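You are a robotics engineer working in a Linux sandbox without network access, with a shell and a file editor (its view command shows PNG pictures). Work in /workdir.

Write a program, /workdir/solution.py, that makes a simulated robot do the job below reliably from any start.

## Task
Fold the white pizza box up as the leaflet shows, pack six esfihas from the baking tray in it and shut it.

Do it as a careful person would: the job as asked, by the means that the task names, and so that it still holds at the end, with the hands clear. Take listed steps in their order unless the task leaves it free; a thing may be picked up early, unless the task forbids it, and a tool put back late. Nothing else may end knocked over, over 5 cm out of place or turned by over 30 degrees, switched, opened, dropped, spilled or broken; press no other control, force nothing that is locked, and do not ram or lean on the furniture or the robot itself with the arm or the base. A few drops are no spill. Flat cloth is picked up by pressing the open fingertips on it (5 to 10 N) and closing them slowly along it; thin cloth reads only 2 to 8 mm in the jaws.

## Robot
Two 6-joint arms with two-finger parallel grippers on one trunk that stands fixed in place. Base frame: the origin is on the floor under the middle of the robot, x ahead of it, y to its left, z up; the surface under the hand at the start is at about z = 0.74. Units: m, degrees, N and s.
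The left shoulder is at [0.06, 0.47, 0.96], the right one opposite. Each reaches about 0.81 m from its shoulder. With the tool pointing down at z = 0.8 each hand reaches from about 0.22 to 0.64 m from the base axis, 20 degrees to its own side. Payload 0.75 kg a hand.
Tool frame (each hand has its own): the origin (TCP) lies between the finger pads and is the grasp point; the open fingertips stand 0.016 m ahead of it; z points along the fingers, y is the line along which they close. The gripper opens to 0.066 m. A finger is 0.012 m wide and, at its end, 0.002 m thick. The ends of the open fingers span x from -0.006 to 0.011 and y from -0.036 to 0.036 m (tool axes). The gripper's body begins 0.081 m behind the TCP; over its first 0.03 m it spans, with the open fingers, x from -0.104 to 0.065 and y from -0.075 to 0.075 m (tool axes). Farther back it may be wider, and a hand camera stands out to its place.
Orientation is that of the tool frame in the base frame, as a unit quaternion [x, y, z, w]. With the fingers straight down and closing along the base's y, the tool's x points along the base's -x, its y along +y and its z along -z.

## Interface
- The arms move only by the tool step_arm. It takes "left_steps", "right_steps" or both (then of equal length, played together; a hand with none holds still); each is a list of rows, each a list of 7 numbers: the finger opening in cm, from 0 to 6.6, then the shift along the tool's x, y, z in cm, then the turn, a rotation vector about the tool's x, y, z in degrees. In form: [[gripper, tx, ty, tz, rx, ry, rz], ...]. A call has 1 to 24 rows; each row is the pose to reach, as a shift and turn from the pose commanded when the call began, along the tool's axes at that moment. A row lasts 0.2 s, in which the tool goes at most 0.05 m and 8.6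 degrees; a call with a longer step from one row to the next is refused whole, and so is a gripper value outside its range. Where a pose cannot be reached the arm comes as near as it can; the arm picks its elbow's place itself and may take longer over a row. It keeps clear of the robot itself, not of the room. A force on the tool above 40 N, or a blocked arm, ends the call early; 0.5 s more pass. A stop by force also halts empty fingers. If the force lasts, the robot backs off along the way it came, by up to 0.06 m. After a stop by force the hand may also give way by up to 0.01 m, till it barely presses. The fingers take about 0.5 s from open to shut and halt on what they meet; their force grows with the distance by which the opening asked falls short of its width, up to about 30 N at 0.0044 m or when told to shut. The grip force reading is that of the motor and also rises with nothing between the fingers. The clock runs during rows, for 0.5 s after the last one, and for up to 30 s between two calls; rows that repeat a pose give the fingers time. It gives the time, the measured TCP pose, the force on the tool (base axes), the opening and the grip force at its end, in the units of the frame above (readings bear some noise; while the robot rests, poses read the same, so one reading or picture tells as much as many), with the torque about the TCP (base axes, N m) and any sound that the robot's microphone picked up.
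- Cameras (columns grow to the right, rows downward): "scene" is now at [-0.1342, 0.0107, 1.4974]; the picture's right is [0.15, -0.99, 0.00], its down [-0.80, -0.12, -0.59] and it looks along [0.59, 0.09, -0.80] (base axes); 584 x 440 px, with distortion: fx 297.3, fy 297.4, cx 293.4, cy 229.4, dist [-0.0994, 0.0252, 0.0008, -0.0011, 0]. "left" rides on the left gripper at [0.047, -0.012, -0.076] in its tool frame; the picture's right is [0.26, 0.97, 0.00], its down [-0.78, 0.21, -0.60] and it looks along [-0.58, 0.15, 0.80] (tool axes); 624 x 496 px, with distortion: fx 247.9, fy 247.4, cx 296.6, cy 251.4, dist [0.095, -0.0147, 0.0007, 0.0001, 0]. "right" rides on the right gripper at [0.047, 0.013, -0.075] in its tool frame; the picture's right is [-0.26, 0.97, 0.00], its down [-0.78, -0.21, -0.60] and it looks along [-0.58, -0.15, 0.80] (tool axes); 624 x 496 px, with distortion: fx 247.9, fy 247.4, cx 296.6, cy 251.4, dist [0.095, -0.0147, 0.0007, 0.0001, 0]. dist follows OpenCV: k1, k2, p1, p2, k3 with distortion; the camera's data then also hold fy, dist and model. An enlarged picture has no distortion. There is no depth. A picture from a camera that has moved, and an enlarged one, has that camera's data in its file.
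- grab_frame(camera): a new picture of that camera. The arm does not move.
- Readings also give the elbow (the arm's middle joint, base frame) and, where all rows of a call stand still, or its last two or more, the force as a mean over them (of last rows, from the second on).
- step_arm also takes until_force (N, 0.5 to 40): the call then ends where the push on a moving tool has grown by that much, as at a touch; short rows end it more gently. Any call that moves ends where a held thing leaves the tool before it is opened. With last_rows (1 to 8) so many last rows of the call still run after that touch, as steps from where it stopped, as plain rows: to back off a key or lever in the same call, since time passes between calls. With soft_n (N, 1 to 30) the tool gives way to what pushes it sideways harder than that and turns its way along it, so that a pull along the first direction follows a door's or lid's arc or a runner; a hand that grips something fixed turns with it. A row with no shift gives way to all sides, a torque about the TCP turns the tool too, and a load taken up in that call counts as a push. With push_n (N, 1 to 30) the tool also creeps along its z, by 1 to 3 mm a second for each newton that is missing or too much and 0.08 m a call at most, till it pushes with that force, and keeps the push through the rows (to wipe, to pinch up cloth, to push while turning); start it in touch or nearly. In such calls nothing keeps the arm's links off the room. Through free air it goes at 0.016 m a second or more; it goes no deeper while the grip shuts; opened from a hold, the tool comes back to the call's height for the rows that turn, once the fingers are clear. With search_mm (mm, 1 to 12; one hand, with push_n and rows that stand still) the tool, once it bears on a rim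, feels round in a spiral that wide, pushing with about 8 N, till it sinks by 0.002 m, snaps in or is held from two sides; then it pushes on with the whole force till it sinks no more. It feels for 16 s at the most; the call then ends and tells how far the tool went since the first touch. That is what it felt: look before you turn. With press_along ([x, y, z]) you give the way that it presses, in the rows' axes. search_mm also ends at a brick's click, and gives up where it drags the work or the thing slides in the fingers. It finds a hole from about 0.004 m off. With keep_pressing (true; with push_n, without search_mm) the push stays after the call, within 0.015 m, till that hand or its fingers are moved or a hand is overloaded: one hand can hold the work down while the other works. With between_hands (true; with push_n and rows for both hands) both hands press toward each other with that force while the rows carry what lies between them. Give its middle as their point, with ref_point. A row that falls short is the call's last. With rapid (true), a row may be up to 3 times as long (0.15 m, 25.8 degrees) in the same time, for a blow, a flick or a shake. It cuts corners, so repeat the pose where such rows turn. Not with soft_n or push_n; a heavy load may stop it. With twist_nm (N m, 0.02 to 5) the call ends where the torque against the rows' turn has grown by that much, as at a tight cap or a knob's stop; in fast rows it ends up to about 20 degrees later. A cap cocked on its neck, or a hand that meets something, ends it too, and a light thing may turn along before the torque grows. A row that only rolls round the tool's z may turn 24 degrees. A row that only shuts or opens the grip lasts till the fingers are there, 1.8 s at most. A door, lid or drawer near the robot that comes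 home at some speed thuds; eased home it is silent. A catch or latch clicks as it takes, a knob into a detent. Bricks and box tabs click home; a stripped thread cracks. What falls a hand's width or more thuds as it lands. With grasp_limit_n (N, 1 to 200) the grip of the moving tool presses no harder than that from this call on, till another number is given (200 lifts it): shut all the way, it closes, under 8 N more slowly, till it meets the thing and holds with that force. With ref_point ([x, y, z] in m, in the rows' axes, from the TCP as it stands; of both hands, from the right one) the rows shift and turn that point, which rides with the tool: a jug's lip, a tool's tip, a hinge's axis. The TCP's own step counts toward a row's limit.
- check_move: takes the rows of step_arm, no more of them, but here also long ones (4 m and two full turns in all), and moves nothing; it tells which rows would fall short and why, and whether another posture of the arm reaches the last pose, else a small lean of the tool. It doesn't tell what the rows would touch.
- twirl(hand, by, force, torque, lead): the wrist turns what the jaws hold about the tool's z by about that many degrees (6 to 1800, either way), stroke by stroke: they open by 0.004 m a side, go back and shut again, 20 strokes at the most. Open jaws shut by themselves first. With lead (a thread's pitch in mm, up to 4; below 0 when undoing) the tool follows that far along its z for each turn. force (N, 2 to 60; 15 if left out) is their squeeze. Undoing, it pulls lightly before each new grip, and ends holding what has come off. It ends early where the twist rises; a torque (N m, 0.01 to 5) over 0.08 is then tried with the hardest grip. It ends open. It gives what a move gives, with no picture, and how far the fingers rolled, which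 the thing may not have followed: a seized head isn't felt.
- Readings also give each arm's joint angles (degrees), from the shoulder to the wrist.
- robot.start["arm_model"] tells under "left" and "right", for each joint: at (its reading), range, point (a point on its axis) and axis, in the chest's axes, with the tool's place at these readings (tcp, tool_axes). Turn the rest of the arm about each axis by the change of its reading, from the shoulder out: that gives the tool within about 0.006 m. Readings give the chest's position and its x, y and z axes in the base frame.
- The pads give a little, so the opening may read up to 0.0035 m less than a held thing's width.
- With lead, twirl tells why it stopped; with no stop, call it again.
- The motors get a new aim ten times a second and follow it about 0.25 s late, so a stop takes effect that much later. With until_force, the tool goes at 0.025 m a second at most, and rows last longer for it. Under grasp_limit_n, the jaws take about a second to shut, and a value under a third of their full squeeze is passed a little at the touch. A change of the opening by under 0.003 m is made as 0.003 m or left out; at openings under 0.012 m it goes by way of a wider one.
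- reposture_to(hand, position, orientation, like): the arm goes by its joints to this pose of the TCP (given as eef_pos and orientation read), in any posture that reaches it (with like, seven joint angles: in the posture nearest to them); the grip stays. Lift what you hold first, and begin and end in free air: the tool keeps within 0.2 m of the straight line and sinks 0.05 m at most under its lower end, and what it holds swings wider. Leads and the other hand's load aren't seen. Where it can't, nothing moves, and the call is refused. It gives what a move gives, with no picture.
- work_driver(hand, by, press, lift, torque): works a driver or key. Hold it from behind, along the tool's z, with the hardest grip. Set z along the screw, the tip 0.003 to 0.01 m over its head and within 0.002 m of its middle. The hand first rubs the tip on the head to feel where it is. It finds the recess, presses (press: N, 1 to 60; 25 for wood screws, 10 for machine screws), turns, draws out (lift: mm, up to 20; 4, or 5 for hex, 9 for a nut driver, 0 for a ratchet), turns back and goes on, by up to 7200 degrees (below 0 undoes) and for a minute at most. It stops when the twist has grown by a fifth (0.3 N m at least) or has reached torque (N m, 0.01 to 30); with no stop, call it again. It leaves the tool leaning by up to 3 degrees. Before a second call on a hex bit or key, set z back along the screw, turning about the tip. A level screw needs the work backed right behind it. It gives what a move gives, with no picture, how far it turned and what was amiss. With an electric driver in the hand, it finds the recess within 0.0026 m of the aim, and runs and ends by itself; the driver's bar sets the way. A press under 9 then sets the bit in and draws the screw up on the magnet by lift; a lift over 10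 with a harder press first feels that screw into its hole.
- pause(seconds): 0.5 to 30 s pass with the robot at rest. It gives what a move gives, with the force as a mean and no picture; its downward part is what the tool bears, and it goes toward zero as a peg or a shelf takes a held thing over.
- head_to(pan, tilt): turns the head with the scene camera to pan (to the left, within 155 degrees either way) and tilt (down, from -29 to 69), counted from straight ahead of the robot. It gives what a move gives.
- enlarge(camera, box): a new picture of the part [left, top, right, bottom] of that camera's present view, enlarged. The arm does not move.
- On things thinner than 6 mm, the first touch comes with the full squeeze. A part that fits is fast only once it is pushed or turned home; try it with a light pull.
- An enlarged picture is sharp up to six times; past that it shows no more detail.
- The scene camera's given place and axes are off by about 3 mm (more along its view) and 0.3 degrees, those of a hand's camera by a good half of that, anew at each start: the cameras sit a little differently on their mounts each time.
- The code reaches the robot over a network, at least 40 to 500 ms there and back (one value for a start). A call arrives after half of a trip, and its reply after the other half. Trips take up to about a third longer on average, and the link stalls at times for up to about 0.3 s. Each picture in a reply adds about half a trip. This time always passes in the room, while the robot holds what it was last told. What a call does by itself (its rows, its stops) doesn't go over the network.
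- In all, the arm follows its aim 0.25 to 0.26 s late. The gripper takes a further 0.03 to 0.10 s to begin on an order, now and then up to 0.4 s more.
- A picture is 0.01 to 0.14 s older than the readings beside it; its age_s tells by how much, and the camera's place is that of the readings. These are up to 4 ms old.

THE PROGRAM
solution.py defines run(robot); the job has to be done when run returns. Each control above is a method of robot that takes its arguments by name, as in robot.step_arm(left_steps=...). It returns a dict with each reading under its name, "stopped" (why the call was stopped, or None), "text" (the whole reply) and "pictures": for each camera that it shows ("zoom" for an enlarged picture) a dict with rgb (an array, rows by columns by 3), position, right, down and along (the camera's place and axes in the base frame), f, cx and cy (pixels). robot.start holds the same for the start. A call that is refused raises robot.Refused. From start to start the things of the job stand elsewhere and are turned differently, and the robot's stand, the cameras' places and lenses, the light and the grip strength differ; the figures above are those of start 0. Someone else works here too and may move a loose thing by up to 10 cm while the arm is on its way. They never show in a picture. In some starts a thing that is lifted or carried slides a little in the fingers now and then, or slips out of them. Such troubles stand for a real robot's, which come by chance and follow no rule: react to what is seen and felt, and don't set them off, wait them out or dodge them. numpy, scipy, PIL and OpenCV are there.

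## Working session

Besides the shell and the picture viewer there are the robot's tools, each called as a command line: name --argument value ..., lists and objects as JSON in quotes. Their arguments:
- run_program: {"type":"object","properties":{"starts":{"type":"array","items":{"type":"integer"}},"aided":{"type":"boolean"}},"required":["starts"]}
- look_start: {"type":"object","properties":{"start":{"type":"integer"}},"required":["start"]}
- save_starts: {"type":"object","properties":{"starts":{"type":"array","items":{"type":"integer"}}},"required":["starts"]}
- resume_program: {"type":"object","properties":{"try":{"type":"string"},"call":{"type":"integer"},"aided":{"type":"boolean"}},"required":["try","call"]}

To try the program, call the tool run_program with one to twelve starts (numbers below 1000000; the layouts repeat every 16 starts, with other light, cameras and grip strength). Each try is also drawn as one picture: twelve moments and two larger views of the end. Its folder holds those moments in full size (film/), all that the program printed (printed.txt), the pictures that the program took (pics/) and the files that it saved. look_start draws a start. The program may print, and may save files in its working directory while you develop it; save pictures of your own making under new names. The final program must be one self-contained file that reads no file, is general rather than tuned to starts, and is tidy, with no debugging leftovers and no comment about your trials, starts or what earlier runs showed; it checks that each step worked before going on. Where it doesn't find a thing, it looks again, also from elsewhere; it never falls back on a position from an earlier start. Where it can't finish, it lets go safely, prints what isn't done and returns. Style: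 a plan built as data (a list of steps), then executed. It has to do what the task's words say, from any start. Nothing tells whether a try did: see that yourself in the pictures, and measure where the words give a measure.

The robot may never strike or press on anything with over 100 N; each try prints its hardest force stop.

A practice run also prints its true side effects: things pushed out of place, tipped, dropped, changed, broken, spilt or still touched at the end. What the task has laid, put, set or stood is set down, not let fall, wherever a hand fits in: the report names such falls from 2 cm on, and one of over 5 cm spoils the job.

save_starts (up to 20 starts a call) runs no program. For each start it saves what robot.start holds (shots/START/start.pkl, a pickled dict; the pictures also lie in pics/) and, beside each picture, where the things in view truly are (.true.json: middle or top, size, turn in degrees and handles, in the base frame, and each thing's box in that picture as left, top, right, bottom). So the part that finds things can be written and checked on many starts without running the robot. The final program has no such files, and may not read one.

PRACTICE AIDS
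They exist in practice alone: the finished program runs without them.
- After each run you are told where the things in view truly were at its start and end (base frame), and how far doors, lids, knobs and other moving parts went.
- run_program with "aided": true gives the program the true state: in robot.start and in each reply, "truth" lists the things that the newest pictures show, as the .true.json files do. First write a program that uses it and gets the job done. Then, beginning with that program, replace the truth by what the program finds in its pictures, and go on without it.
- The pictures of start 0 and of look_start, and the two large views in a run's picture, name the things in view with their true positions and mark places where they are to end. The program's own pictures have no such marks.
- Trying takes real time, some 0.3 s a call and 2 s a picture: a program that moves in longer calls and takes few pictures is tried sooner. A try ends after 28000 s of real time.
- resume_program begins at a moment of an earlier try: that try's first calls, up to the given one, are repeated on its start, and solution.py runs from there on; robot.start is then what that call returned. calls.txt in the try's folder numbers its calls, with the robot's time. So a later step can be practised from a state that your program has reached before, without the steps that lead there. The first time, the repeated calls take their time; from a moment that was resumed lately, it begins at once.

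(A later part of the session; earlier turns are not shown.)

```bash
cd /workdir/dev; cat lid.py e23.py e24.py; for i in 14 15 16 17 18 19 20 21 22; do echo "--- e$i"; cat e$i.py; done; cat mock.py mk.sh last.sh
```

```text
def lidlook(b): b.look(0,250,20,75)
def hover(b,v):
    a=angle(b,'back wall',10); c=a+angle(b,'lid',0); return 43.5*cs(a)[1]+(v-150)*cs(c)[1]
def tab(b,f,z,lean=-40,top=52,r=8,Lf=34):
    L=b.L; f.pick(L,10,range(lean,top+8,10)); g=min(62,(z+12)/cs(-lean)[1]); print('hover',z,g)
    L.go(*f.at(Lf+14,z+40,lean,g,1)); L.path([f.at(Lf+10,8,lean,g,1)]); L.settle(); L.path([f.at(Lf,2,lean,g,1),f.at(8,2,lean,g,1)],step=0.006); L.show('under')
    L.path([held(f,lean,r)],step=0.004,force=(0,0,-2)); L.show('bit'); turn(b,L,f,r,[0,top]); letgo(b,L,f,r,80)
def ear2(b,su,sv,tops=(148,160,172),back=95,press=10,rho=40,z=24):
    L=b.L; n=('right' if su>0 else 'left'); th=max(80,angle(b,n+' side',88)); e0=angle(b,n+(' back ear' if sv>0 else ' front ear'),75)
    H=b.W(101.5*su,103*sv,1.5); U=b.B[:,0]*su; V=b.B[:,1]*sv
    def at(e,th,r,g,sg):
        c,s=cs(th); a=U*c+UP*s; n=-U*s+UP*c; c,s=cs(e); return H+(a*r+(V*c+n*s)*rho)/1000,frame(-a,(n*c-V*s)*sg),g/1000
    sg=L.choose(lambda o:[at(e,th,z,0,o)[:2] for e in range(70,tops[-1]+1,12)])
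    L.go(*at(e0,th,64,32,sg)); L.path([at(e0,th,z,32,sg)]); L.fingers(0)
    way=lambda a,c:[at(e,th,z,0,sg) for e in np.linspace(a,c,int(abs(c-a)/10)+2)[1:]]
    for t in tops: L.path(way(e0,t),force=(0,0,-press),turn=8); e0=t; L.show('ear %d'%t)
    L.path(way(t,back),force=(0,0,-press/2),turn=8); L.path([at(back,th,z,16,sg)]); L.show("open"); L.path([at(back,th,68,16,sg)]); b.sync(); L.show('ear off')
def tipup(b,tops=(15,25,32,40,46),dig=3):
    L=b.L; O=b.W(0,106.5,1.5); ax=-b.B[:,0]
    def at(l,o,g,z=16,d=0): p,R=swing(b.W(0,-103,z),frame(-UP,b.B[:,1]*o),O,ax,l); return p-UP*d/1000,R,g/1000
    o=L.choose(lambda o:[at(l,o,0)[:2] for l in range(0,tops[-1]+5,8)])
    L.go(*at(0,o,36,70)); L.path([at(0,o,36)]); L.fingers(0); l0=0
    for l in tops:
        L.path([at(x,o,0,d=dig*x/tops[-1]) for x in np.linspace(l0,l,4)[1:]]); l0=l; refresh(b); L.show('tip %d'%l)
    L.path([at(x,o,0) for x in np.linspace(l0,0,8)[1:]]); L.fingers(0.03); L.path([at(0,o,30,70)]); refresh(b); b.sync(); L.show('off')
def tab(b,f,z,lean=-36,top=36,Lf=34):
    L=b.L; f.pick(L,12,range(lean,top+8,8)); c,s=cs(-lean); D=min(26,(z-3)/c); zb=z-1.5-D*c; sb=Lf-D*s; r=Lf-D; g=min(62,(z-zb+10)/s); print('hover',z,g,r)
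    L.go(*f.at(Lf+14,z+40,lean,g,1)); L.path([f.at(Lf+12,zb+6,lean,g,1)]); L.settle(); L.path([f.at(Lf+4,zb,lean,g,1),f.at(sb,zb,lean,g,1)],step=0.006); L.show('under')
    L.path([held(f,lean,r)],step=0.004,force=(0,0,-2)); L.show('bit'); turn(b,L,f,r,[top],5); letgo(b,L,f,r,75)
def wing1(b,su,v=280): lidlook(b); do(b,lambda b:(lidlook(b),tab(b,Fold(b,97.5*su,v,(su,0)),hover(b,v)))); lidlook(b); b.L.show('lid')
def wing2(b,su,v=280,top=170): do(b,lambda b:(lidlook(b),fold(b,b.L,Fold(b,97.5*su,v,(su,0)),38,angle(b,('right' if su>0 else 'left')+' lid wing',45),top,Lf=34))); lidlook(b); b.L.show('lid')
def flap1(b): do(b,lambda b:(lidlook(b),tab(b,Fold(b,0,350.5,(0,1)),hover(b,385)))); lidlook(b); b.L.show('lid')
def flap2(b): do(b,lambda b:(lidlook(b),fold(b,b.L,Fold(b,0,350.5,(0,1)),40,angle(b,'lid flap',60),170,Lf=34.5))); lidlook(b); b.L.show('lid')
def tilted(P,close,t,h='right'):
    d=P-SHOULDER[h]; d[2]=0; n=np.cross(UP,close); n*=np.sign(n@d); c,s=cs(t); z=-UP*c+n*s; return frame(z,np.cross(UP,n))
def least(A,P,close):
    for t in range(0,50,5):
        R=tilted(P,close,t,A.h)
        if A.margin([(P,R),(P+UP*0.06,R)],False)>4: return t
    raise ValueError('far')
def rise(A,z=0.88): p,R=A.goal; A.move(np.array([p[0],p[1],max(p[2],z)]),step=0.04)
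def pack(b):
    A=b.R; A.raw=lambda *a:planar(A,*a); A.margin=lambda *a:9; rise(b.L); b.L.want=False; b.L.go(np.array([0.3,0.45,0.95]),DOWN); S=[(u,v) for v in(62,4,-54) for u in(45,-45)]
    for i in range(8):
        if not S: break
        b.look(0,-200,0,130); b.sync()
        E=sorted([np.array(t['centre']) for t in b.last['truth'] if t['name']=='esfiha' and b.loc(np.array(t['centre']))[1]<-110],key=lambda p:-p[1]) if not b.last.get('mock') else [np.array([.46,-.2,.753])]*6; e=E[0]; u,v=S[0]
        Q=b.W(u,v,6); P=np.array([e[0],e[1],0.747]); t=max(least(A,Q,0),least(A,P,0)); R=tilted(P,0,t); R2=tilted(Q,0,t); o=lambda R:R[:,2]*[1,1,0]*0.008
        A.want=False; A.go(P+o(R)+UP*0.07,R,0.066); A.path([(P+o(R)+UP*0.025,R,0.066),(P+o(R),R)]); A.send([A.qc],[0],grasp_limit_n=3.5)
        if width(A)<40 and not b.last.get('mock'): A.fingers(0.066); rise(A); continue
        A.path([(P+o(R)+UP*0.075,R),(Q+o(R2)+UP*0.075,R2),(Q+o(R2)+UP*0.02,R2),(Q+o(R2),R2)],step=0.03); A.fingers(0.064); A.move(Q+o(R2)+UP*0.08); S.pop(0)
    A.go(np.array([0.33,-0.3,0.92]),DOWN); refresh(b); print([np.round(b.loc(np.array(t['centre']))) for t in b.last['truth'] if t['name']=='esfiha']); lidlook(b); b.L.show('packed')
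def planar(s,p,R,flip):
    t=np.arccos(np.clip(-R[2,2],-1,1)); p=p-s.err[9:12]/1000; S=SHOULDER[s.h]; off=s.err[6:9]/1000+TIP; d=p-S; a0=np.arctan2(d[1],d[0])-np.arcsin(off[1]/np.hypot(d[0],d[1])); R=Rz(a0)@Ry(np.pi-t)
    q=ik(s.h,p-R@off,R)
    if q is None: return None
    a=q*SG[s.h]; a[3:]=0,180-np.degrees(t)-a[1]-a[2],0; return a*SG[s.h]-s.err[:6]
def tilted(P,close,t,h='right'): d=P-SHOULDER[h]; return Rz(np.arctan2(d[1],d[0]))@Ry(np.pi-np.radians(t))
def least(A,P,close):
    for t in range(0,50,5):
        q=[A.raw(p,tilted(P,0,t),0) for p in(P,P+UP*0.075)]
        if all(x is not None and x[2]>30 and x[1]<62 for x in q): return t
    raise ValueError('far')
def wing1(b,su,v=280):
    def op(b): lidlook(b); c,s=cs(angle(b,('right' if su>0 else 'left')+' lid wing',0)); tab(b,Fold(b,97.5*su,v,(su,0)),hover(b,v)+34*s,Lf=34*c)
    rise(b.L); do(b,op); lidlook(b); b.L.show('lid')
def lidpose(b,al,be,d,off,tilt,sg,g=0.05):
    P=np.array([106.5,1.5])+43.5*np.array(cs(al)); c,s=cs(al+be); P=P+d*np.array([c,s])+off*np.array([s,-c]); c,s=cs(tilt)
    return b.W(0,*P),frame(-UP*c-b.B[:,1]*s,b.B[:,0]*sg),g
def close(b):
    L=b.L; rise(L); lidlook(b); b.sync(); a0=angle(b,'back wall',20)-2
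    way=lambda o:[lidpose(b,a0,0,235,18,50,o),lidpose(b,a0,0,185,18,50,o)]+[lidpose(b,a,0,185,np.interp(a,[10,36],[12,3]),50,o) for a in np.linspace(a0+8,90,8)]+[lidpose(b,90,a,180,3,np.interp(a,[0,90],[50,20]),o) for a in range(10,91,10)]
    o=L.choose(lambda o:[w[:2] for w in way(o)],move=False); W=way(o)
    L.go(W[0][0]+UP*0.1,W[0][1],0.05); L.path(W[:2]); L.show('under')
    for i,j in((2,5),(5,8),(8,10),(10,13),(13,15),(15,17),(17,18),(18,19)): L.path(W[i:j],step=0.015); b.look(0,100,120,60); L.show('lid %d'%j)
    L.move(W[-1][0]-UP*0.003,force=(0,0,-5)); b.look(0,60,45,50); L.show('press'); L.move(W[-1][0]+UP*0.015); L.show('ease'); L.move(W[-1][0]+UP*0.1); b.look(0,60,45,50); L.show('off')
def liftlid(b,top=50):
    L=b.L; rise(L); lidlook(b); b.sync(); a0=angle(b,'back wall',1)-1
    def at(a,o,g,r=14):
        c,s=cs(a); P=np.array([106.5,1.5])+244*np.array([c,s])+r*np.array([-s,c]); return b.W(0,*P),frame(-UP*c+b.B[:,1]*s,b.B[:,1]*c*o+UP*s*o),g/1000
    o=L.choose(lambda o:[at(a,o,0)[:2] for a in range(0,top+6,8)],move=False)
    L.go(*at(a0,o,30,70)); L.path([at(a0,o,30)]); L.fingers(0); l0=a0
    for l in(top/2,top): L.path([at(a,o,0) for a in np.linspace(l0,l,5)[1:]],step=0.015); l0=l; b.look(0,150,70,110); L.show('lift %d'%l)
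    L.path([at(a,o,0) for a in np.linspace(top,top*.45,5)[1:]],step=0.015); L.path([at(top*.45,o,24)]); L.path([at(top*.45,o,24,60)]); b.look(0,150,70,110); L.show('off')
def close(b):
    L=b.L; A=b.R; A.raw=lambda *a:planar(A,*a); A.margin=lambda *a:9; rise(L); b.sync(); b.look(0,200,20,40); a0=angle(b,'back wall',8)-3
    P=b.W(0,-101,47); R=tilted(P,0,max(25,least(A,P,0))); A.go(P+UP*0.06,R); A.fingers(0); A.touch(P,2); A.move(P,force=(0,0,-10))
    way=lambda o:[lidpose(b,a0,0,235,14,50,o),lidpose(b,a0,0,192,14,50,o)]+[lidpose(b,a,0,185,np.interp(a,[10,36],[12,3]),50,o) for a in np.linspace(a0+8,90,8)]+[lidpose(b,90,a,180,3,np.interp(a,[0,90],[50,20]),o) for a in range(10,61,10)]
    o=L.choose(lambda o:[w[:2] for w in way(o)],move=False); W=way(o)
    L.go(W[0][0]+UP*0.1,W[0][1],0.05); L.path(W[:13],step=0.015); A.move(P+UP*0.02-b.B[:,1]*0.01); A.move(P+UP*0.05-b.B[:,1]*0.15,step=0.03); b.look(0,60,70,110); b.sync(); L.path(way(o)[13:],step=0.015); L.sg=o
def home(b):
    L=b.L; o=L.sg
    def rep(t): b.look(0,110,40,25); a=angle(b,'back wall',-1); b.look(0,-40,45,50); L.show('%s bw=%.0f'%(t,a))
    for al,be,d,F in((88,70,120,1),(86,80,70,2),(85,88,50,3),(87,90,60,4),(90,90,120,4),(90,90,175,4),(90,90,175,12)):
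        L.path([lidpose(b,al,be,d,2,25,o)],force=(0,0,-F),step=0.006); rep('%d %d'%(be,d))
    P=L.goal[0]; L.move(P+UP*0.02); rep('ease'); L.move(P+UP*0.1); rep('off')
def wingD(b): pass
def check1(b):
    lidlook(b); b.sync(); b.L.show('start')
    for su,n in((1,'right'),(-1,'left')):
        if angle(b,n+' lid wing',0)<35 and not b.last.get('mock'): wing1(b,su)
        if angle(b,n+' lid wing',0)<85 and not b.last.get('mock'): wing2(b,su)
def flapA(b):
    rise(b.L); do(b,lambda b:(lidlook(b),tab(b,Fold(b,0,350.5,(0,1)),hover(b,385),top=26))); lidlook(b); b.L.show('lid')
def moveP(b): rise(b.L); refresh(b); shift(b,0.33,0.08,0)
def closeB(b): close(b)
def homeL(b):
    L=b.L; o=L.sg; A=b.R; A.raw=lambda *a:planar(A,*a); A.margin=lambda *a:9
    def rep(t): b.look(0,110,40,25); a=angle(b,'back wall',-1); b.look(0,-70,55,40); L.show('%s bw=%.0f'%(t,a))
    L.path([lidpose(b,90,68,110,2,35,o),lidpose(b,90,73,50,2,42,o)],force=(0,0,-2),step=0.008); rep('low'); b.sync()
    def at(v,z=55): P=b.W(0,v,z); return P,tilted(P,0,5)
    A.go(*at(-150,70)); A.path([at(-135)]); A.settle()
    for v in(-112,-102,-94): A.path([at(v)],step=0.004,force=b.B[:,1]*np.interp(v,[-118,-108],[0,2])); rep('push %d'%v); A.show()
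    L.path([lidpose(b,90,85,50,2,42,o)],force=(0,0,-5),step=0.002); rep('down')
    A.path([at(-150,60),at(-220,80)]); rep('away')
    L.path([lidpose(b,90,92,50,2,42,o)],force=(0,0,-10),step=0.002); rep('down')
    P=L.goal[0]; L.move(P+UP*0.06); rep('off'); b.r.pause(seconds=10); rep('later')
def run(robot): play(robot,[wingD,check1,flapA,moveP,closeB,homeL])
def wingD(b): pass
def check1(b):
    lidlook(b); b.sync(); b.L.show('start')
    for su,n in((1,'right'),(-1,'left')):
        if angle(b,n+' lid wing',0)<35 and not b.last.get('mock'): wing1(b,su)
        if angle(b,n+' lid wing',0)<85 and not b.last.get('mock'): wing2(b,su)
def flapA(b):
    rise(b.L); do(b,lambda b:(lidlook(b),tab(b,Fold(b,0,350.5,(0,1)),hover(b,385),top=26))); lidlook(b)
def moveP(b): rise(b.L); refresh(b); shift(b,0.33,0.09,-8); print('\n'*3)
def closeB(b):
    L=b.L; A=b.R; A.raw=lambda *a:planar(A,*a); A.margin=lambda *a:9; rise(L); b.sync(); b.look(0,200,20,40); a0=angle(b,'back wall',8)-3; V=b.B[:,1]
    def rep(t): b.look(0,110,40,25); a=angle(b,'back wall',-1); b.look(0,-80,60,30); L.show('%s bw=%.0f'%(t,a)); print(b.loc(A.pose()[0]).round(),b.last['right_force'])
    P=b.W(0,-96,49); R=tilted(P,0,42); A.go(P+UP*0.06,R); A.fingers(0); A.touch(P,2); A.move(P,force=V-UP*10); rep('hold')
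    way=lambda o:[lidpose(b,a0,0,235,14,50,o),lidpose(b,a0,0,192,14,50,o)]+[lidpose(b,a,0,185,np.interp(a,[10,36],[12,3]),50,o) for a in np.linspace(a0+8,90,8)]+[lidpose(b,90,a,np.interp(a,[0,60],[180,130]),3,np.interp(a,[0,90],[50,30]),o) for a in(10,20,30,40,50,60,66,72,78,84,88)]
    o=L.choose(lambda o:[w[:2] for w in way(o)],move=False); W=way(o)
    L.go(W[0][0]+UP*0.1,W[0][1],0.05); L.path(W[:17],step=0.015); rep('swept')
    A.move(P,tilted(P,0,29),force=V*2-UP*12); rep('upright')
    for w in W[17:]: L.path([w],step=0.006,force=-UP*2); rep('down')
    A.path([(P+UP*0.015-V*0.01,A.goal[1]),(P+UP*0.04-V*0.12,A.goal[1])],step=0.03); rep('away')
    L.path([lidpose(b,90,92,130,2,30,o)],force=-UP*9); rep('press')
    P=L.goal[0]; L.move(P+UP*0.1); rep('off'); b.r.pause(seconds=30); rep('later')
def run(robot): play(robot,[wingD,check1,flapA,moveP,closeB])
--- e14
def ear1(b): b.R.jump(np.array([0.3,-0.4,0.95]),DOWN); pry(b,b.L,Fold(b,122,103,(0,1)),49.8,16,4,(18,34),verbose=False)
def move1(b): earcarry(b,122,1,0.345,0.125,0)
def lift1(b): pry(b,b.L,Fold(b,101.5,135,(1,0)),40,20,12,(10,20,30,40),push=1)
def lift2(b):
    a=np.radians(angle(b,'right side',20)); pry(b,b.L,Fold(b,101.5,50,(1,0)),41.8*np.cos(a)+1.5*np.sin(a),22,16,(10,20,30,40,48),push=0)
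def run(robot): play(robot,[ear1,move1,lift1,lift2])
--- e15
def lift2(b): pass
def bite3(b):
    L=b.L; f=Fold(b,101.5,50,(1,0)).pick(L,5,range(-20,31,10)); r=bite(b,L,f,angle(b,'right side',40),-20)
    turn(b,L,f,r,[-10]); carry(b,L,0.35,0.14,0); f=Fold(b,101.5,50,(1,0),f.sg); turn(b,L,f,r,[5,20]); letgo(b,L,f,r,70)
def bite4(b):
    L=b.L; f=Fold(b,101.5,50,(1,0)).pick(L,0,range(-20,55,10)); r=bite(b,L,f,angle(b,'right side',56),-20,ra=7)
    turn(b,L,f,r,[10,30,42,50]); b.cam('left'); b.look(101,50,20); letgo(b,L,f,r,80)
def run(robot): play(robot,[lift2,bite3,bite4])
--- e16
def bite4(b): pass
def move2(b): shift(b,1,50,0.43,0.17,0)
def ear2(b): pry(b,b.L,Fold(b,-122,103,(0,1)),49.8,16,4,(20,38),verbose=False)
def side2(b): side(b,-1,70)
def move3(b): shift(b,-1,50,0.41,0.25,0)
def earA(b): ear(b,-1,-1)
def run(robot): play(robot,[bite4,move2,ear2,side2,move3,earA])
--- e17
def earA(b): pass
def earB(b): refresh(b); do(b,ear,-1,1)
def earC(b): refresh(b); do(b,ear,1,-1); refresh(b); do(b,ear,1,1)
def pitchF(b): do(b,pitch,-1,-1,40); refresh(b)
def run(robot): play(robot,[earA,earB,earC,pitchF])
--- e18
def raiseB(b): b.L.sg=1
def overA(b): b.look(0,-100,20,60); over(b)
def tuckA(b): tuck(b)
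def run(robot): play(robot,[raiseB,overA,tuckA])
--- e19
def raiseA(b): b.L.sg=1
def raiseB(b): b.look(0,-100,20,60); raise2(b)
def overA(b): over(b)
def tuckA(b): tuck(b)
def run(robot): play(robot,[raiseA,raiseB,overA,tuckA])
--- e20
def homeA(b): b.L.sg=1
def pressB(b): b.look(0,-100,20,60); pressA(b)
def run(robot): play(robot,[homeA,pressB])
--- e21
def pressB(b): pass
def pitchB(b): refresh(b); do(b,pitch,1,1,46); lidlook(b); b.L.show('lid')
def flapA(b): do(b,lambda b:tab(b,Fold(b,0,350.5,(0,1)),hover(b,385))); lidlook(b); b.L.show('lid')
def run(robot): play(robot,[pressB,pitchB,flapA])
--- e22
def closeA(b): pass
def closeB(b): close(b)
def homeL(b): home(b)
def run(robot): play(robot,[closeA,closeB,homeL])
"""dry run: python mock.py START [clock-state-file]; arms follow commands exactly"""
import sys,pickle,json,numpy as np,runpy,io,contextlib,os
from scipy.spatial.transform import Rotation as Rot
G=runpy.run_path('/workdir/solution.py'); ik,fk=G['ik'],G['fk']
class Robot:
    Refused=ValueError
    def __init__(s,n):
        s.start=pickle.load(open('/workdir/shots/%d/start.pkl'%n,'rb')); 
        import glob
        T=[]
        for f in glob.glob('/workdir/shots/%d/**/*scene*.true.json'%n,recursive=True): T=json.load(open(f))
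        s.start['truth']=T if isinstance(T,list) else T.get('things',T); s.start['stopped']=None; s.start['text']='clock'; s.start['mock']=1; s.s=dict(s.start); s.n=0; s.flip={}
    def set(s,h,p,R,g=None):
        q=ik(h,p,R,s.flip.get(h,False)); q=q+G['sagfr'](h,q)[0] if q is not None else None
        if q is None: raise RuntimeError('unreachable %s %s'%(h,p))
        s.cmd=getattr(s,'cmd',{}); s.cmd[h]=(p,R); p,R=fk(h,q)
        s.s=dict(s.s); s.s[h+'_eef_pos']=p.tolist(); s.s[h+'_orientation']=Rot.from_matrix(R).as_quat().tolist(); s.s[h+'_joint angles']=np.insert(q,2,0).tolist(); s.s['clock']+=0.0137
        s.s[h+'_gripper_force']=5
        if g is not None: s.s[h+'_gripper_width']=g
    def reposture_to(s,hand,position,orientation,like=None): s.n+=1; s.flip[hand]=like[5]<0; s.set(hand,np.array(position),Rot.from_quat(orientation).as_matrix()); return s.s
    def step_arm(s,**k):
        s.n+=1
        for h in('left','right'):
            if h+'_steps' in k:
                r=np.array(k[h+'_steps'][-1]); p,R=getattr(s,'cmd',{}).get(h) or (np.array(s.s[h+'_eef_pos']),Rot.from_quat(s.s[h+'_orientation']).as_matrix())
                s.set(h,p+R@r[1:4]/100,R@Rot.from_rotvec(np.radians(r[4:])).as_matrix(),r[0]/100)
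        return s.s
    def grab_frame(s,camera): return s.start
    def enlarge(s,camera,box): return {'pictures':{'zoom':None}}
    def pause(s,seconds): return s.s
    def head_to(s,pan,tilt): return s.s
r=Robot(int(sys.argv[1]))
if len(sys.argv)>2:
    T=[t for t in r.start['truth'] if t['name']=='white pizza box'][0]; x,y,w=map(float,sys.argv[2].split(',')); T['centre']=[x,y,.741]; T['yaw']=w
os.chdir('/tmp'); out=io.StringIO()
try:
    with contextlib.redirect_stdout(out): G['run'](r)
    print('mock ok, calls',r.n,[l[7:] for l in out.getvalue().split('\n') if l.startswith('choose')])
except Exception as e:
    import traceback; print('\n'.join(l[:120] for l in out.getvalue().split('\n')[-4:])); print(''.join(traceback.format_exc().split('\n  File')[-5:])[-900:])
#!/bin/bash
cd /workdir/dev; cat lib0.py kin.py ctl.py piv.py lid.py $1 > ../solution.py; python mock.py ${2:-6} $3
#!/bin/bash
# usage: last.sh [n pics]  -> montage of last run's pictures in /tmp/a.png
d=$(ls -d /workdir/runs/* | tail -1)
python3 - $d "$@" <<'P'
import sys,glob
from PIL import Image,ImageDraw
d=sys.argv[1]; f=[x for x in sorted(glob.glob(d+'/pics/*.png')) if '/000_' not in x and 'scene' not in x]
a=sys.argv[2:]
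if a and ':' in a[0]: f=eval('f[%s]'%a[0])
elif a: f=[x for x in f if any(x.split('/')[-1].startswith(k.zfill(3)+'_') for k in a)]
n=len(f); c=1 if n==1 else 2 if n in(2,4) else 3 if n<=9 else 4; w=520 if c==3 else 600 if c<3 else 420; h=int(w*0.78)
W=Image.new('RGB',(w*c,h*((n+c-1)//c)))
for i,x in enumerate(f):
    im=Image.open(x).convert('RGB').resize((w,h),Image.LANCZOS).point(lambda v:255*(v/255)**0.8); ImageDraw.Draw(im).text((4,4),x.split('/')[-1][:-4],fill=(255,255,0)); W.paste(im,((i%c)*w,(i//c)*h))
W.save('/tmp/a.png')
P
```

```bash
cd /workdir/runs; sed -n 360,385p 045_start6/solution.py; for r in 038 042 045 053 057 058; do echo "=== $r"; cut -c1-200 ${r}_start6/printed.txt | head -40; done
```

```text
    L=b.L; f=front(b)
    L.path([f.at(-26,38,-4,2,1)],force=(0,0,-5),step=0.002); L.path([f.at(-28,36,20,2,-1),f.at(-28,36,42,2,-1)],force=(0,0,-5)); L.show('closed'); L.path([f.at(-28,36,42,g,-1) for g in range(8,50,6)],force=(0,0,-5)); L.show('swapped'); f=front(b); print(f.tip(L,-1))
    L.path([f.at(-29,35,20,46,-1),f.at(-29,34,0,42,-1),f.at(-29,31,0,33,-1),f.at(-26,26,0,29,-1)],force=(0,0,-4),step=0.005); L.show('half'); b.look(0,-100,20,60); f=front(b); print(f.tip(L,-1))
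    L.path([f.at(-20,20,0,22,-1),f.at(-9,16,0,10,-1,6)],force=(0,0,-4),step=0.004); L.show('shut')
    L.path([f.at(-9,9,0,10,-1,6)],force=(0,0,-12),step=0.004); L.show('pressed'); b.look(0,-100,20,60)
    L.fingers(0.02); L.show('open'); L.fingers(0.04); L.move(L.goal[0]+[0,0,0.08]); L.show('off'); b.look(0,-100,20,60)
def over(b,r=18,top=160):
    L=b.L; f=front(b); P,a=strip(b,(48,8,8)); L.path([chain(f,a,r,g=14,gc=14)]); L.path([chain(f,a,r)])
    def ang(t): t1=a[0]+(t-a[2])*0.25; return t1,t1+(t-t1)*0.6,t
    L.path([chain(f,ang(t),r) for t in np.linspace(a[2]+8,top,13)],turn=8,force=(0,0,-5)); L.show('over'); l=top-90
    x,z=f.tip(L,1); print(x,z); F=(0,0,-8); x1=x-6; z1=49
    L.path([f.at(x,z-1,l,8,1),f.at(x-2,z-2,l-8,18,1),f.at(x-4,z1,l-22,28,1),f.at(x1,z1,30,30,1),f.at(x1,z1,-6,30,1)],force=F,step=0.004,turn=7); L.show('upright'); print(f.tip(L,1)); b.look(0,-100,20,60)
    L.path([f.at(x1,z1,-6,2,1)],force=F,step=0.002); L.path([f.at(x1-2,z1,28,2,-1)],force=F); L.show('closed'); L.path([f.at(x1-2,z1,28,g,-1) for g in range(8,50,6)],force=F); L.show('swapped'); print(f.tip(L,-1))
    L.path([f.at(x1-2,z1,-20,44,-1)],force=F); L.show('behind'); b.look(0,-100,20,60); L.x1=x1-2
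def tuck(b):
    L=b.L; f=Fold(b,0,-106.5,(0,-1),L.sg); F=(0,0,-7)
    L.path([f.at(L.x1,46,-20,32,-1),f.at(-20,38,-12,27,-1),f.at(-22,28,0,25,-1)],force=F,step=0.004); L.show('half'); b.look(0,-100,20,60)
    L.path([f.at(-20,20,0,22,-1),f.at(-9,18,0,10,-1,6)],force=(0,0,-4),step=0.004); L.show('shut')
    L.path([f.at(-9,11,0,10,-1,6)],force=(0,0,-12),step=0.004); L.show('pressed'); b.look(0,-100,20,60)
    L.fingers(0.016); L.show('open'); L.fingers(0.04); L.move(L.goal[0]+[0,0,0.08]); L.show('off'); b.look(0,-100,20,60)
def raiseB(b): b.L.sg=1
def overA(b): b.look(0,-100,20,60); over(b)
def tuckA(b): tuck(b)
def run(robot): play(robot,[raiseB,overA,tuckA])
=== 038
deep l @ -1 -142 7 e -1 -3 4 / -0 0 -0 F -0 -9 10 M 0.12 0.15 0.03 g 17.2 0.1N wt=11 iw=11 fw=16 rfe=76 lfe=76 rs=75 ls=70 lbe=76 box 310 360 742 -10.0  
bit l @ -1 -127 19 e -1 1 -1 / -0 0 -0 F 2 -5 -4 M 0.07 0.05 0.10 g 3.3 21.5N wt=9 iw=10 fw=32 rfe=76 lfe=76 rs=75 ls=70 lbe=76 box 312 368 743 -10.0 1 
turn 23 l @ -1 -96 32 e -1 0 4 / -0 -0 -0 F -6 6 26 M 0.31 0.16 0.03 g 5.3 21.2N wt=12 iw=10 fw=95 rfe=105 lfe=102 rs=72 ls=68 lbe=76 box 312 368 741 -10.0  
turn -28 l @ 0 -119 27 e 0 0 0 / -0 -0 0 F -2 5 4 M 0.03 -0.01 -0.09 g 2.3 20.9N wt=5 fw=59 iw=6 rfe=78 lfe=77 rs=72 ls=68 lbe=76 box 311 364 742 -10.0  
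out l @ 1 -143 65 e 1 -0 1 / -0 0 0 F 0 1 -4 M -0.03 -0.08 -0.01 g 16.2 0.4N iw=8 wt=8 fw=49 rfe=76 lfe=77 rs=72 ls=68 lbe=76 box 310 365 743 -10.0 1 
MARK raiseB clock 457.0
over l @ -2 -90 65 e -2 2 -3 / 1 0 -1 F -5 2 9 M 0.06 0.16 -0.13 g 2.0 20.9N iw=32 wt=40 fw=68 rfe=81 lfe=80 rs=72 ls=68 lbe=76 box 313 370 742 -11.0  
-10.124764818022044 65.34792931725019
down l @ 1 -85 46 e 0 -1 -0 / 0 -0 -0 F -4 -1 10 M -0.10 0.12 0.03 g 27.4 3.1N iw=22 wt=30 fw=89 rfe=97 lfe=100 rs=72 ls=68 lbe=76 box 313 371 742 -11.0  
-11.937947859789954 56.74464883222874
down l @ 1 -67 38 e 0 -3 3 / -0 -0 0 F 2 -4 4 M -0.37 0.06 -0.01 g 32.3 4.2N iw=23 wt=40 fw=103 rfe=146 lfe=138 rs=71 ls=68 rbe=76 box 314 372 741 -11.0  
(np.float64(-26.868916623994178), np.float64(49.36735628603739))
upright l @ 2 -61 50 e 2 -4 5 / -0 -0 -0 F -7 3 22 M -0.44 0.24 -0.05 g 38.9 0.0N iw=23 wt=41 fw=104 rfe=140 lfe=140 rs=68 ls=68 rbe=76 box 314 372 741 -11.0  
(np.float64(-25.637886635596374), np.float64(50.298943823161466))
MARK overA clock 471.5
=== 042
choose 15 0 0
ear off l @ -68 -110 72 e -0 -0 1 / -0 0 0 F 0 0 -3 M 0.00 -0.07 -0.03 g 15.8 0.1N lfe=76 ls=85 rfe=-4 rs=83 lbe=-3 box 399 189 742 12.0  
choose -3 0 0
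choose station [0.43 0.17 0.  ] 12.0
choose 15 -7 0
shifted l @ -111 2 67 e 1 -0 -0 / 0 0 -0 F 1 0 -4 M -0.03 -0.07 0.05 g 26.1 0.0N ls=82 lfe=76 lbe=-3 rs=83 box 431 170 742 1.0  
choose 9 -1 0
ear off l @ -71 105 72 e -1 1 -1 / 0 -0 0 F -1 0 -3 M 0.05 -0.09 0.04 g 15.8 0.0N lbe=76 ls=83 rbe=-2 rs=83 lfe=76 box 426 169 742 -1.0  
choose -14 0 0
choose station [0.34 0.25 0.  ] 13.0
choose 9 -1 0
shifted l @ 110 52 68 e -1 0 -0 / 0 -0 0 F -0 -0 -4 M 0.05 -0.10 -0.08 g 26.1 0.2N rs=82 rbe=-2 rfe=-4 lbe=75 ls=83 box 340 248 742 0.0  
choose 12 0 0
ear off l @ 73 -110 74 e -0 0 1 / 0 0 0 F 0 -0 -4 M -0.09 0.00 -0.04 g 15.8 0.1N rfe=76 rs=83 lfe=76 ls=83 rbe=-2 box 344 256 742 -3.0  
choose 15 -1 0
ear off l @ 70 106 72 e -1 0 0 / 0 -0 -0 F 0 -1 -4 M -0.04 0.00 -0.07 g 15.8 0.0N rbe=76 rs=82 lbe=75 ls=83 rfe=76 box 343 256 742 -3.0  
MARK ears clock 464.4
choose 6 -1 0
pitch 22 l @ -75 -107 12 e 2 0 -1 / -1 -0 0 F -2 6 9 M -0.30 0.07 -0.12 g 3.0 21.0N lfe=90 fw=15 ls=92 rfe=75 rs=82 lbe=75 box 343 253 769 -3.0 15 
pitch 44 l @ -74 -113 10 e 2 -2 -2 / -1 -0 -0 F -2 8 13 M -0.17 0.22 -0.13 g 3.0 20.5N lfe=88 fw=38 ls=92 rfe=76 rs=82 lbe=75 box 342 235 806 -3.0 38 
off l @ -75 -107 76 e -1 2 1 / 0 0 0 F 1 1 -4 M -0.05 -0.06 -0.03 g 20.1 0.0N lfe=76 fw=16 ls=85 rfe=75 rs=82 lbe=75 box 339 260 742 -2.0  
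MARK pitchF clock 482.2
choose -21 -1 0
choose station [  0.32   0.35 -10.  ] 12.0
choose 15 0 0
shifted l @ 112 49 68 e -0 -0 -0 / 0 -0 -0 F -1 -1 -4 M -0.09 -0.10 0.00 g 26.1 0.1N rs=82 rbe=76 rfe=75 lbe=75 fw=15 ls=85 box 320 349 741 -9.0  
choose 11 -1 0
up l @ -0 -110 66 e -0 2 -0 / 0 -0 -0 F 5 -4 -2 M 0.29 0.04 0.00 g 2.6 21.4N iw=21 wt=22 fw=56 rfe=80 lfe=81 rs=78 ls=80 rbe=76 box 325 367 743 -10.0 1 
loose l @ 2 -167 37 e -1 0 -1 / 0 0 0 F -5 6 1 M -0.16 -0.05 0.07 g 18.2 0.0N iw=7 wt=8 fw=26 rfe=76 lfe=76 rs=78 ls=80 rbe=76 box 318 355 742 -9.0  
MARK raiseA clock 512.7
deep l @ -1 -135 8 e -1 1 1 / 0 0 0 F 1 -1 2 M 0.05 0.15 0.04 g 18.2 0.0N wt=8 fw=26 iw=7 lfe=76 rfe=76 ls=80 rs=78 lbe=75 box 318 355 742 -9.0  
bit l @ -1 -128 17 e -1 -0 -3 / -0 0 -0 F 2 -7 -5 M 0.12 -0.03 0.22 g 2.3 20.8N wt=6 fw=40 iw=5 lfe=76 rfe=75 ls=80 rs=78 rbe=76 box 319 356 742 -9.0  
turn 23 l @ -3 -94 26 e -3 2 -1 / 1 0 -1 F -0 1 9 M 0.41 -0.13 -0.05 g 4.0 20.9N wt=8 fw=101 iw=5 lfe=143 rfe=148 rs=74 ls=72 rbe=76 box 322 362 741 -10.0  
turn -28 l @ -2 -120 26 e -2 0 -1 / -0 0 0 F -3 4 2 M -0.04 0.16 0.03 g 2.0 20.8N wt=5 fw=60 iw=5 rfe=80 lfe=79 rs=73 ls=72 rbe=76 box 318 356 743 -9.0 1 
out l @ -0 -142 65 e -0 0 1 / -0 0 0 F 1 1 -5 M -0.06 -0.08 0.02 g 19.1 0.5N iw=5 wt=5 fw=52 rfe=80 lfe=79 rs=73 ls=72 rbe=76 box 319 358 742 -9.0  
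MARK raiseB clock 526.1
over l @ -1 -80 56 e -0 3 -2 / 1 -0 0 F -3 1 8 M 0.09 0.21 -0.12 g 2.0 20.7N iw=30 wt=55 fw=74 rfe=95 lfe=96 rs=73 ls=72 rbe=76 box 321 360 741 -9.0  
-23.72477988485255 57.274230286248894
down l @ 2 -68 40 e 2 -0 5 / -1 -0 0 F 0 3 10 M -0.44 0.12 -0.14 g 22.1 5.0N iw=30 wt=55 fw=93 rfe=116 lfe=117 rs=81 ls=81 rbe=76 box 323 354 741 -9.0  
-37.26217384268909 48.492693043482696
=== 045
over l @ -2 -95 51 e -2 1 -4 / 1 0 -0 F -5 1 7 M 0.08 0.08 0.01 g 2.0 20.8N iw=28 wt=64 fw=66 rfe=85 lfe=84 rs=77 ls=78 rbe=75 box 319 362 742 -9.0  
-10.85137680992322 52.24476305821446
upright l @ 2 -78 54 e 2 -3 3 / -1 -0 0 F -1 3 14 M -0.14 0.12 0.01 g 29.4 0.0N iw=24 wt=71 fw=72 rfe=93 lfe=93 rs=81 ls=81 rbe=75 box 319 362 741 -9.0  
(np.float64(-14.17470693019992), np.float64(52.16355351087243))
closed l @ -2 -84 46 e -1 5 -4 / 1 0 0 F 1 1 7 M 0.05 0.06 -0.02 g 2.3 0.1N iw=25 wt=88 fw=68 lfe=88 rs=90 ls=90 rbe=75 lbe=75 box 316 356 742 -10.0  
swapped l @ -0 -102 56 e 1 5 -3 / 1 0 -0 F 0 3 -1 M 0.08 -0.07 -0.01 g 44.2 0.0N iw=24 wt=87 fw=70 lfe=88 rs=90 ls=90 rbe=75 lbe=75 box 317 355 742 -10.0  
(np.float64(-24.431115556843338), np.float64(45.69627838862944))
behind l @ -2 -106 38 e -2 2 -3 / 0 0 0 F -4 5 6 M 0.08 0.02 -0.02 g 44.6 0.6N iw=21 wt=87 fw=72 lfe=88 rs=89 ls=89 rbe=75 lbe=75 box 314 354 741 -10.0  
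MARK overA clock 549.0
half l @ -2 -98 28 e -2 -1 0 / 0 0 -0 F 2 -3 6 M 0.08 0.07 -0.01 g 25.7 3.3N wt=92 iw=44 fw=89 lfe=91 rs=89 ls=89 rbe=75 lbe=75 box 315 357 741 -10.0  
shut l @ -1 -100 23 e -0 3 5 / 0 0 -0 F -8 11 27 M 0.44 0.28 -0.14 g 17.8 19.1N wt=97 iw=59 fw=89 lfe=90 rs=90 ls=90 rbe=75 lbe=75 box 315 359 741 -10.0  
['stopped in row 3 (left hand): the force on the tool passed its limit at 44 N (the readings are from after the stop); the commanded pose is now the m
STOP l @ -1 -100 22 e -1 3 11 / 0 0 -0 F -1 0 -0 M 0.13 -0.25 -0.09 g 18.2 19.5N wt=97 iw=60 fw=89 lfe=90 rs=90 ls=90 rbe=75 lbe=75 box 314 360 742 -10.0  
=== 053
half l @ -1 -95 30 e -1 0 2 / 0 0 -0 F 0 -2 5 M 0.18 0.06 0.02 g 29.0 5.9N wt=80 iw=54 fw=85 rs=89 ls=89 rbe=75 lbe=75 box 313 356 741 -11.0  
['stopped in row 9 (left hand): the held thing left the tool; the commanded pose is now the measured one']
low l @ -1 -95 7 e -2 -0 3 / 0 0 -0 F -8 7 17 M 0.41 0.11 0.05 g 19.1 14.4N iw=83 fw=88 wt=82 rs=89 ls=89 rbe=75 lbe=75 box 313 360 741 -11.0  
leant l @ 2 -98 7 e 2 -1 1 / -0 -0 -0 F 4 -3 0 M 0.38 -0.09 0.04 g 27.4 7.7N iw=77 fw=89 wt=78 rs=88 ls=88 rbe=75 lbe=75 box 314 354 743 -11.0 1 
riding l @ 4 -103 9 e 3 -3 3 / -0 -1 0 F -2 4 2 M 0.12 0.00 0.01 g 19.1 4.0N iw=91 fw=90 wt=76 rs=88 ls=88 rbe=75 lbe=75 box 315 352 744 -11.0 1 
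shut l @ 4 -109 10 e 4 -4 3 / -1 -1 0 F -2 3 3 M 0.29 0.16 0.01 g 9.2 14.6N fw=90 iw=110 wt=70 rs=88 ls=88 rbe=75 lbe=75 box 316 351 745 -11.0 1 
MARK tuckA clock 562.9
open l @ 5 -110 11 e 4 -4 3 / -1 -1 0 F -2 2 1 M -0.01 -0.05 -0.03 g 12.5 0.1N iw=108 fw=90 wt=70 rs=88 ls=88 rbe=75 lbe=75 box 316 349 743 -11.0 1 
open l @ 4 -110 11 e 3 -5 3 / -0 -1 -0 F -2 2 1 M 0.06 -0.09 -0.07 g 16.2 1.3N iw=102 fw=89 wt=71 rs=88 ls=88 rbe=75 lbe=75 box 315 348 742 -11.0  
open l @ 5 -111 11 e 4 -5 3 / -1 -1 -0 F -2 3 2 M 0.03 -0.04 0.06 g 18.8 2.6N iw=98 fw=89 wt=72 rs=88 ls=88 rbe=75 lbe=75 box 316 346 742 -11.0  
off l @ 2 -108 89 e 1 -2 2 / -1 -1 0 F -0 -1 -4 M -0.03 -0.04 -0.04 g 39.6 0.1N iw=61 wt=50 fw=50 rs=83 ls=84 rbe=75 lbe=75 box 317 361 742 -11.0  
MARK homeA clock 571.1
=== 057
-6.340137332111286 9.552318950571404
down l @ 2 -106 7 e 1 -1 1 / -0 -0 -0 F -4 4 3 M 0.28 -0.30 0.06 g 9.2 13.6N fw=91 iw=110 wt=70 rs=88 ls=88 rbe=75 lbe=75 box 316 350 743 -11.0 1 
[-5.4  6.1] [90.6, 70.3, 109.7]
down l @ 0 -105 5 e 0 -0 0 / -0 -0 -0 F 0 2 10 M 0.34 -0.27 -0.03 g 9.6 14.0N fw=91 iw=109 wt=71 rs=88 ls=88 rbe=75 lbe=75 box 316 350 741 -11.0  
[-5.9  3.9] [90.6, 70.8, 109.3]
down l @ -0 -105 5 e -0 -0 1 / -0 -0 -0 F -4 2 10 M 0.28 0.00 0.06 g 9.9 8.8N fw=91 iw=109 wt=71 rs=88 ls=88 rbe=75 lbe=75 box 316 350 741 -11.0  
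[-6.2  3.8] [90.6, 71.3, 108.8]
down l @ 0 -105 4 e 0 -0 1 / -0 -0 -0 F -4 4 8 M 0.14 -0.08 -0.01 g 9.9 4.3N fw=90 iw=108 wt=72 rs=88 ls=88 rbe=75 lbe=75 box 316 350 741 -11.0  
[-6.2  3.7] [90.5, 71.9, 108.3]
open l @ 1 -107 5 e 1 -2 2 / -0 -0 0 F -4 2 9 M 0.08 0.03 0.15 g 19.8 0.1N fw=90 iw=107 wt=73 rs=88 ls=88 rbe=75 lbe=75 box 317 353 741 -11.0  
off l @ 3 -106 85 e 3 -1 2 / -1 -1 0 F 0 0 -5 M -0.07 -0.05 -0.06 g 39.9 0.0N wt=73 iw=106 fw=90 rs=88 ls=88 rbe=75 lbe=75 box 319 357 741 -11.0  
MARK homeA clock 573.4
=== 058
choose 15 0 0
press 3 l @ -2 -98 47 e -1 1 0 / -0 -0 -0 F 1 2 12 M 0.16 0.32 -0.01 g 39.9 0.4N wt=79 iw=100 fw=89 lfe=90 ls=88 rs=88 lbe=75 rbe=75 box 319 357 742 -11.0  
['heard: click, click']
press 6 l @ -2 -98 47 e -1 1 1 / 0 0 -0 F -5 6 15 M 0.13 -0.08 -0.16 g 39.6 0.0N wt=81 iw=98 fw=89 lfe=90 ls=89 rs=89 lbe=75 rbe=75 box 319 357 742 -11.0  
press 10 l @ -1 -98 47 e -1 1 2 / 0 0 -0 F -6 7 23 M 0.13 0.14 0.03 g 39.6 0.1N wt=81 iw=98 fw=89 lfe=90 ls=89 rs=89 lbe=75 rbe=75 box 319 357 742 -11.0  
press 15 l @ -1 -98 46 e -1 1 2 / 0 0 -0 F -7 7 26 M 0.11 0.10 -0.10 g 39.6 0.0N wt=85 iw=94 fw=89 lfe=90 ls=89 rs=89 lbe=75 rbe=75 box 319 357 742 -11.0  
off l @ -1 -100 99 e -1 -1 -0 / 0 0 0 F 0 1 -3 M -0.05 -0.03 0.00 g 39.9 0.0N wt=87 iw=92 fw=89 lfe=90 ls=89 rs=89 lbe=75 rbe=75 box 319 357 742 -11.0  
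off l @ -1 -100 99 e -1 -1 -0 / 0 0 0 F 0 1 -3 M -0.05 -0.03 0.00 g 39.9 0.0N wt=87 iw=92 fw=89 lfe=90 ls=89 rs=89 lbe=75 rbe=75 box 319 357 742 -11.0  
MARK pressB clock 587.0
```

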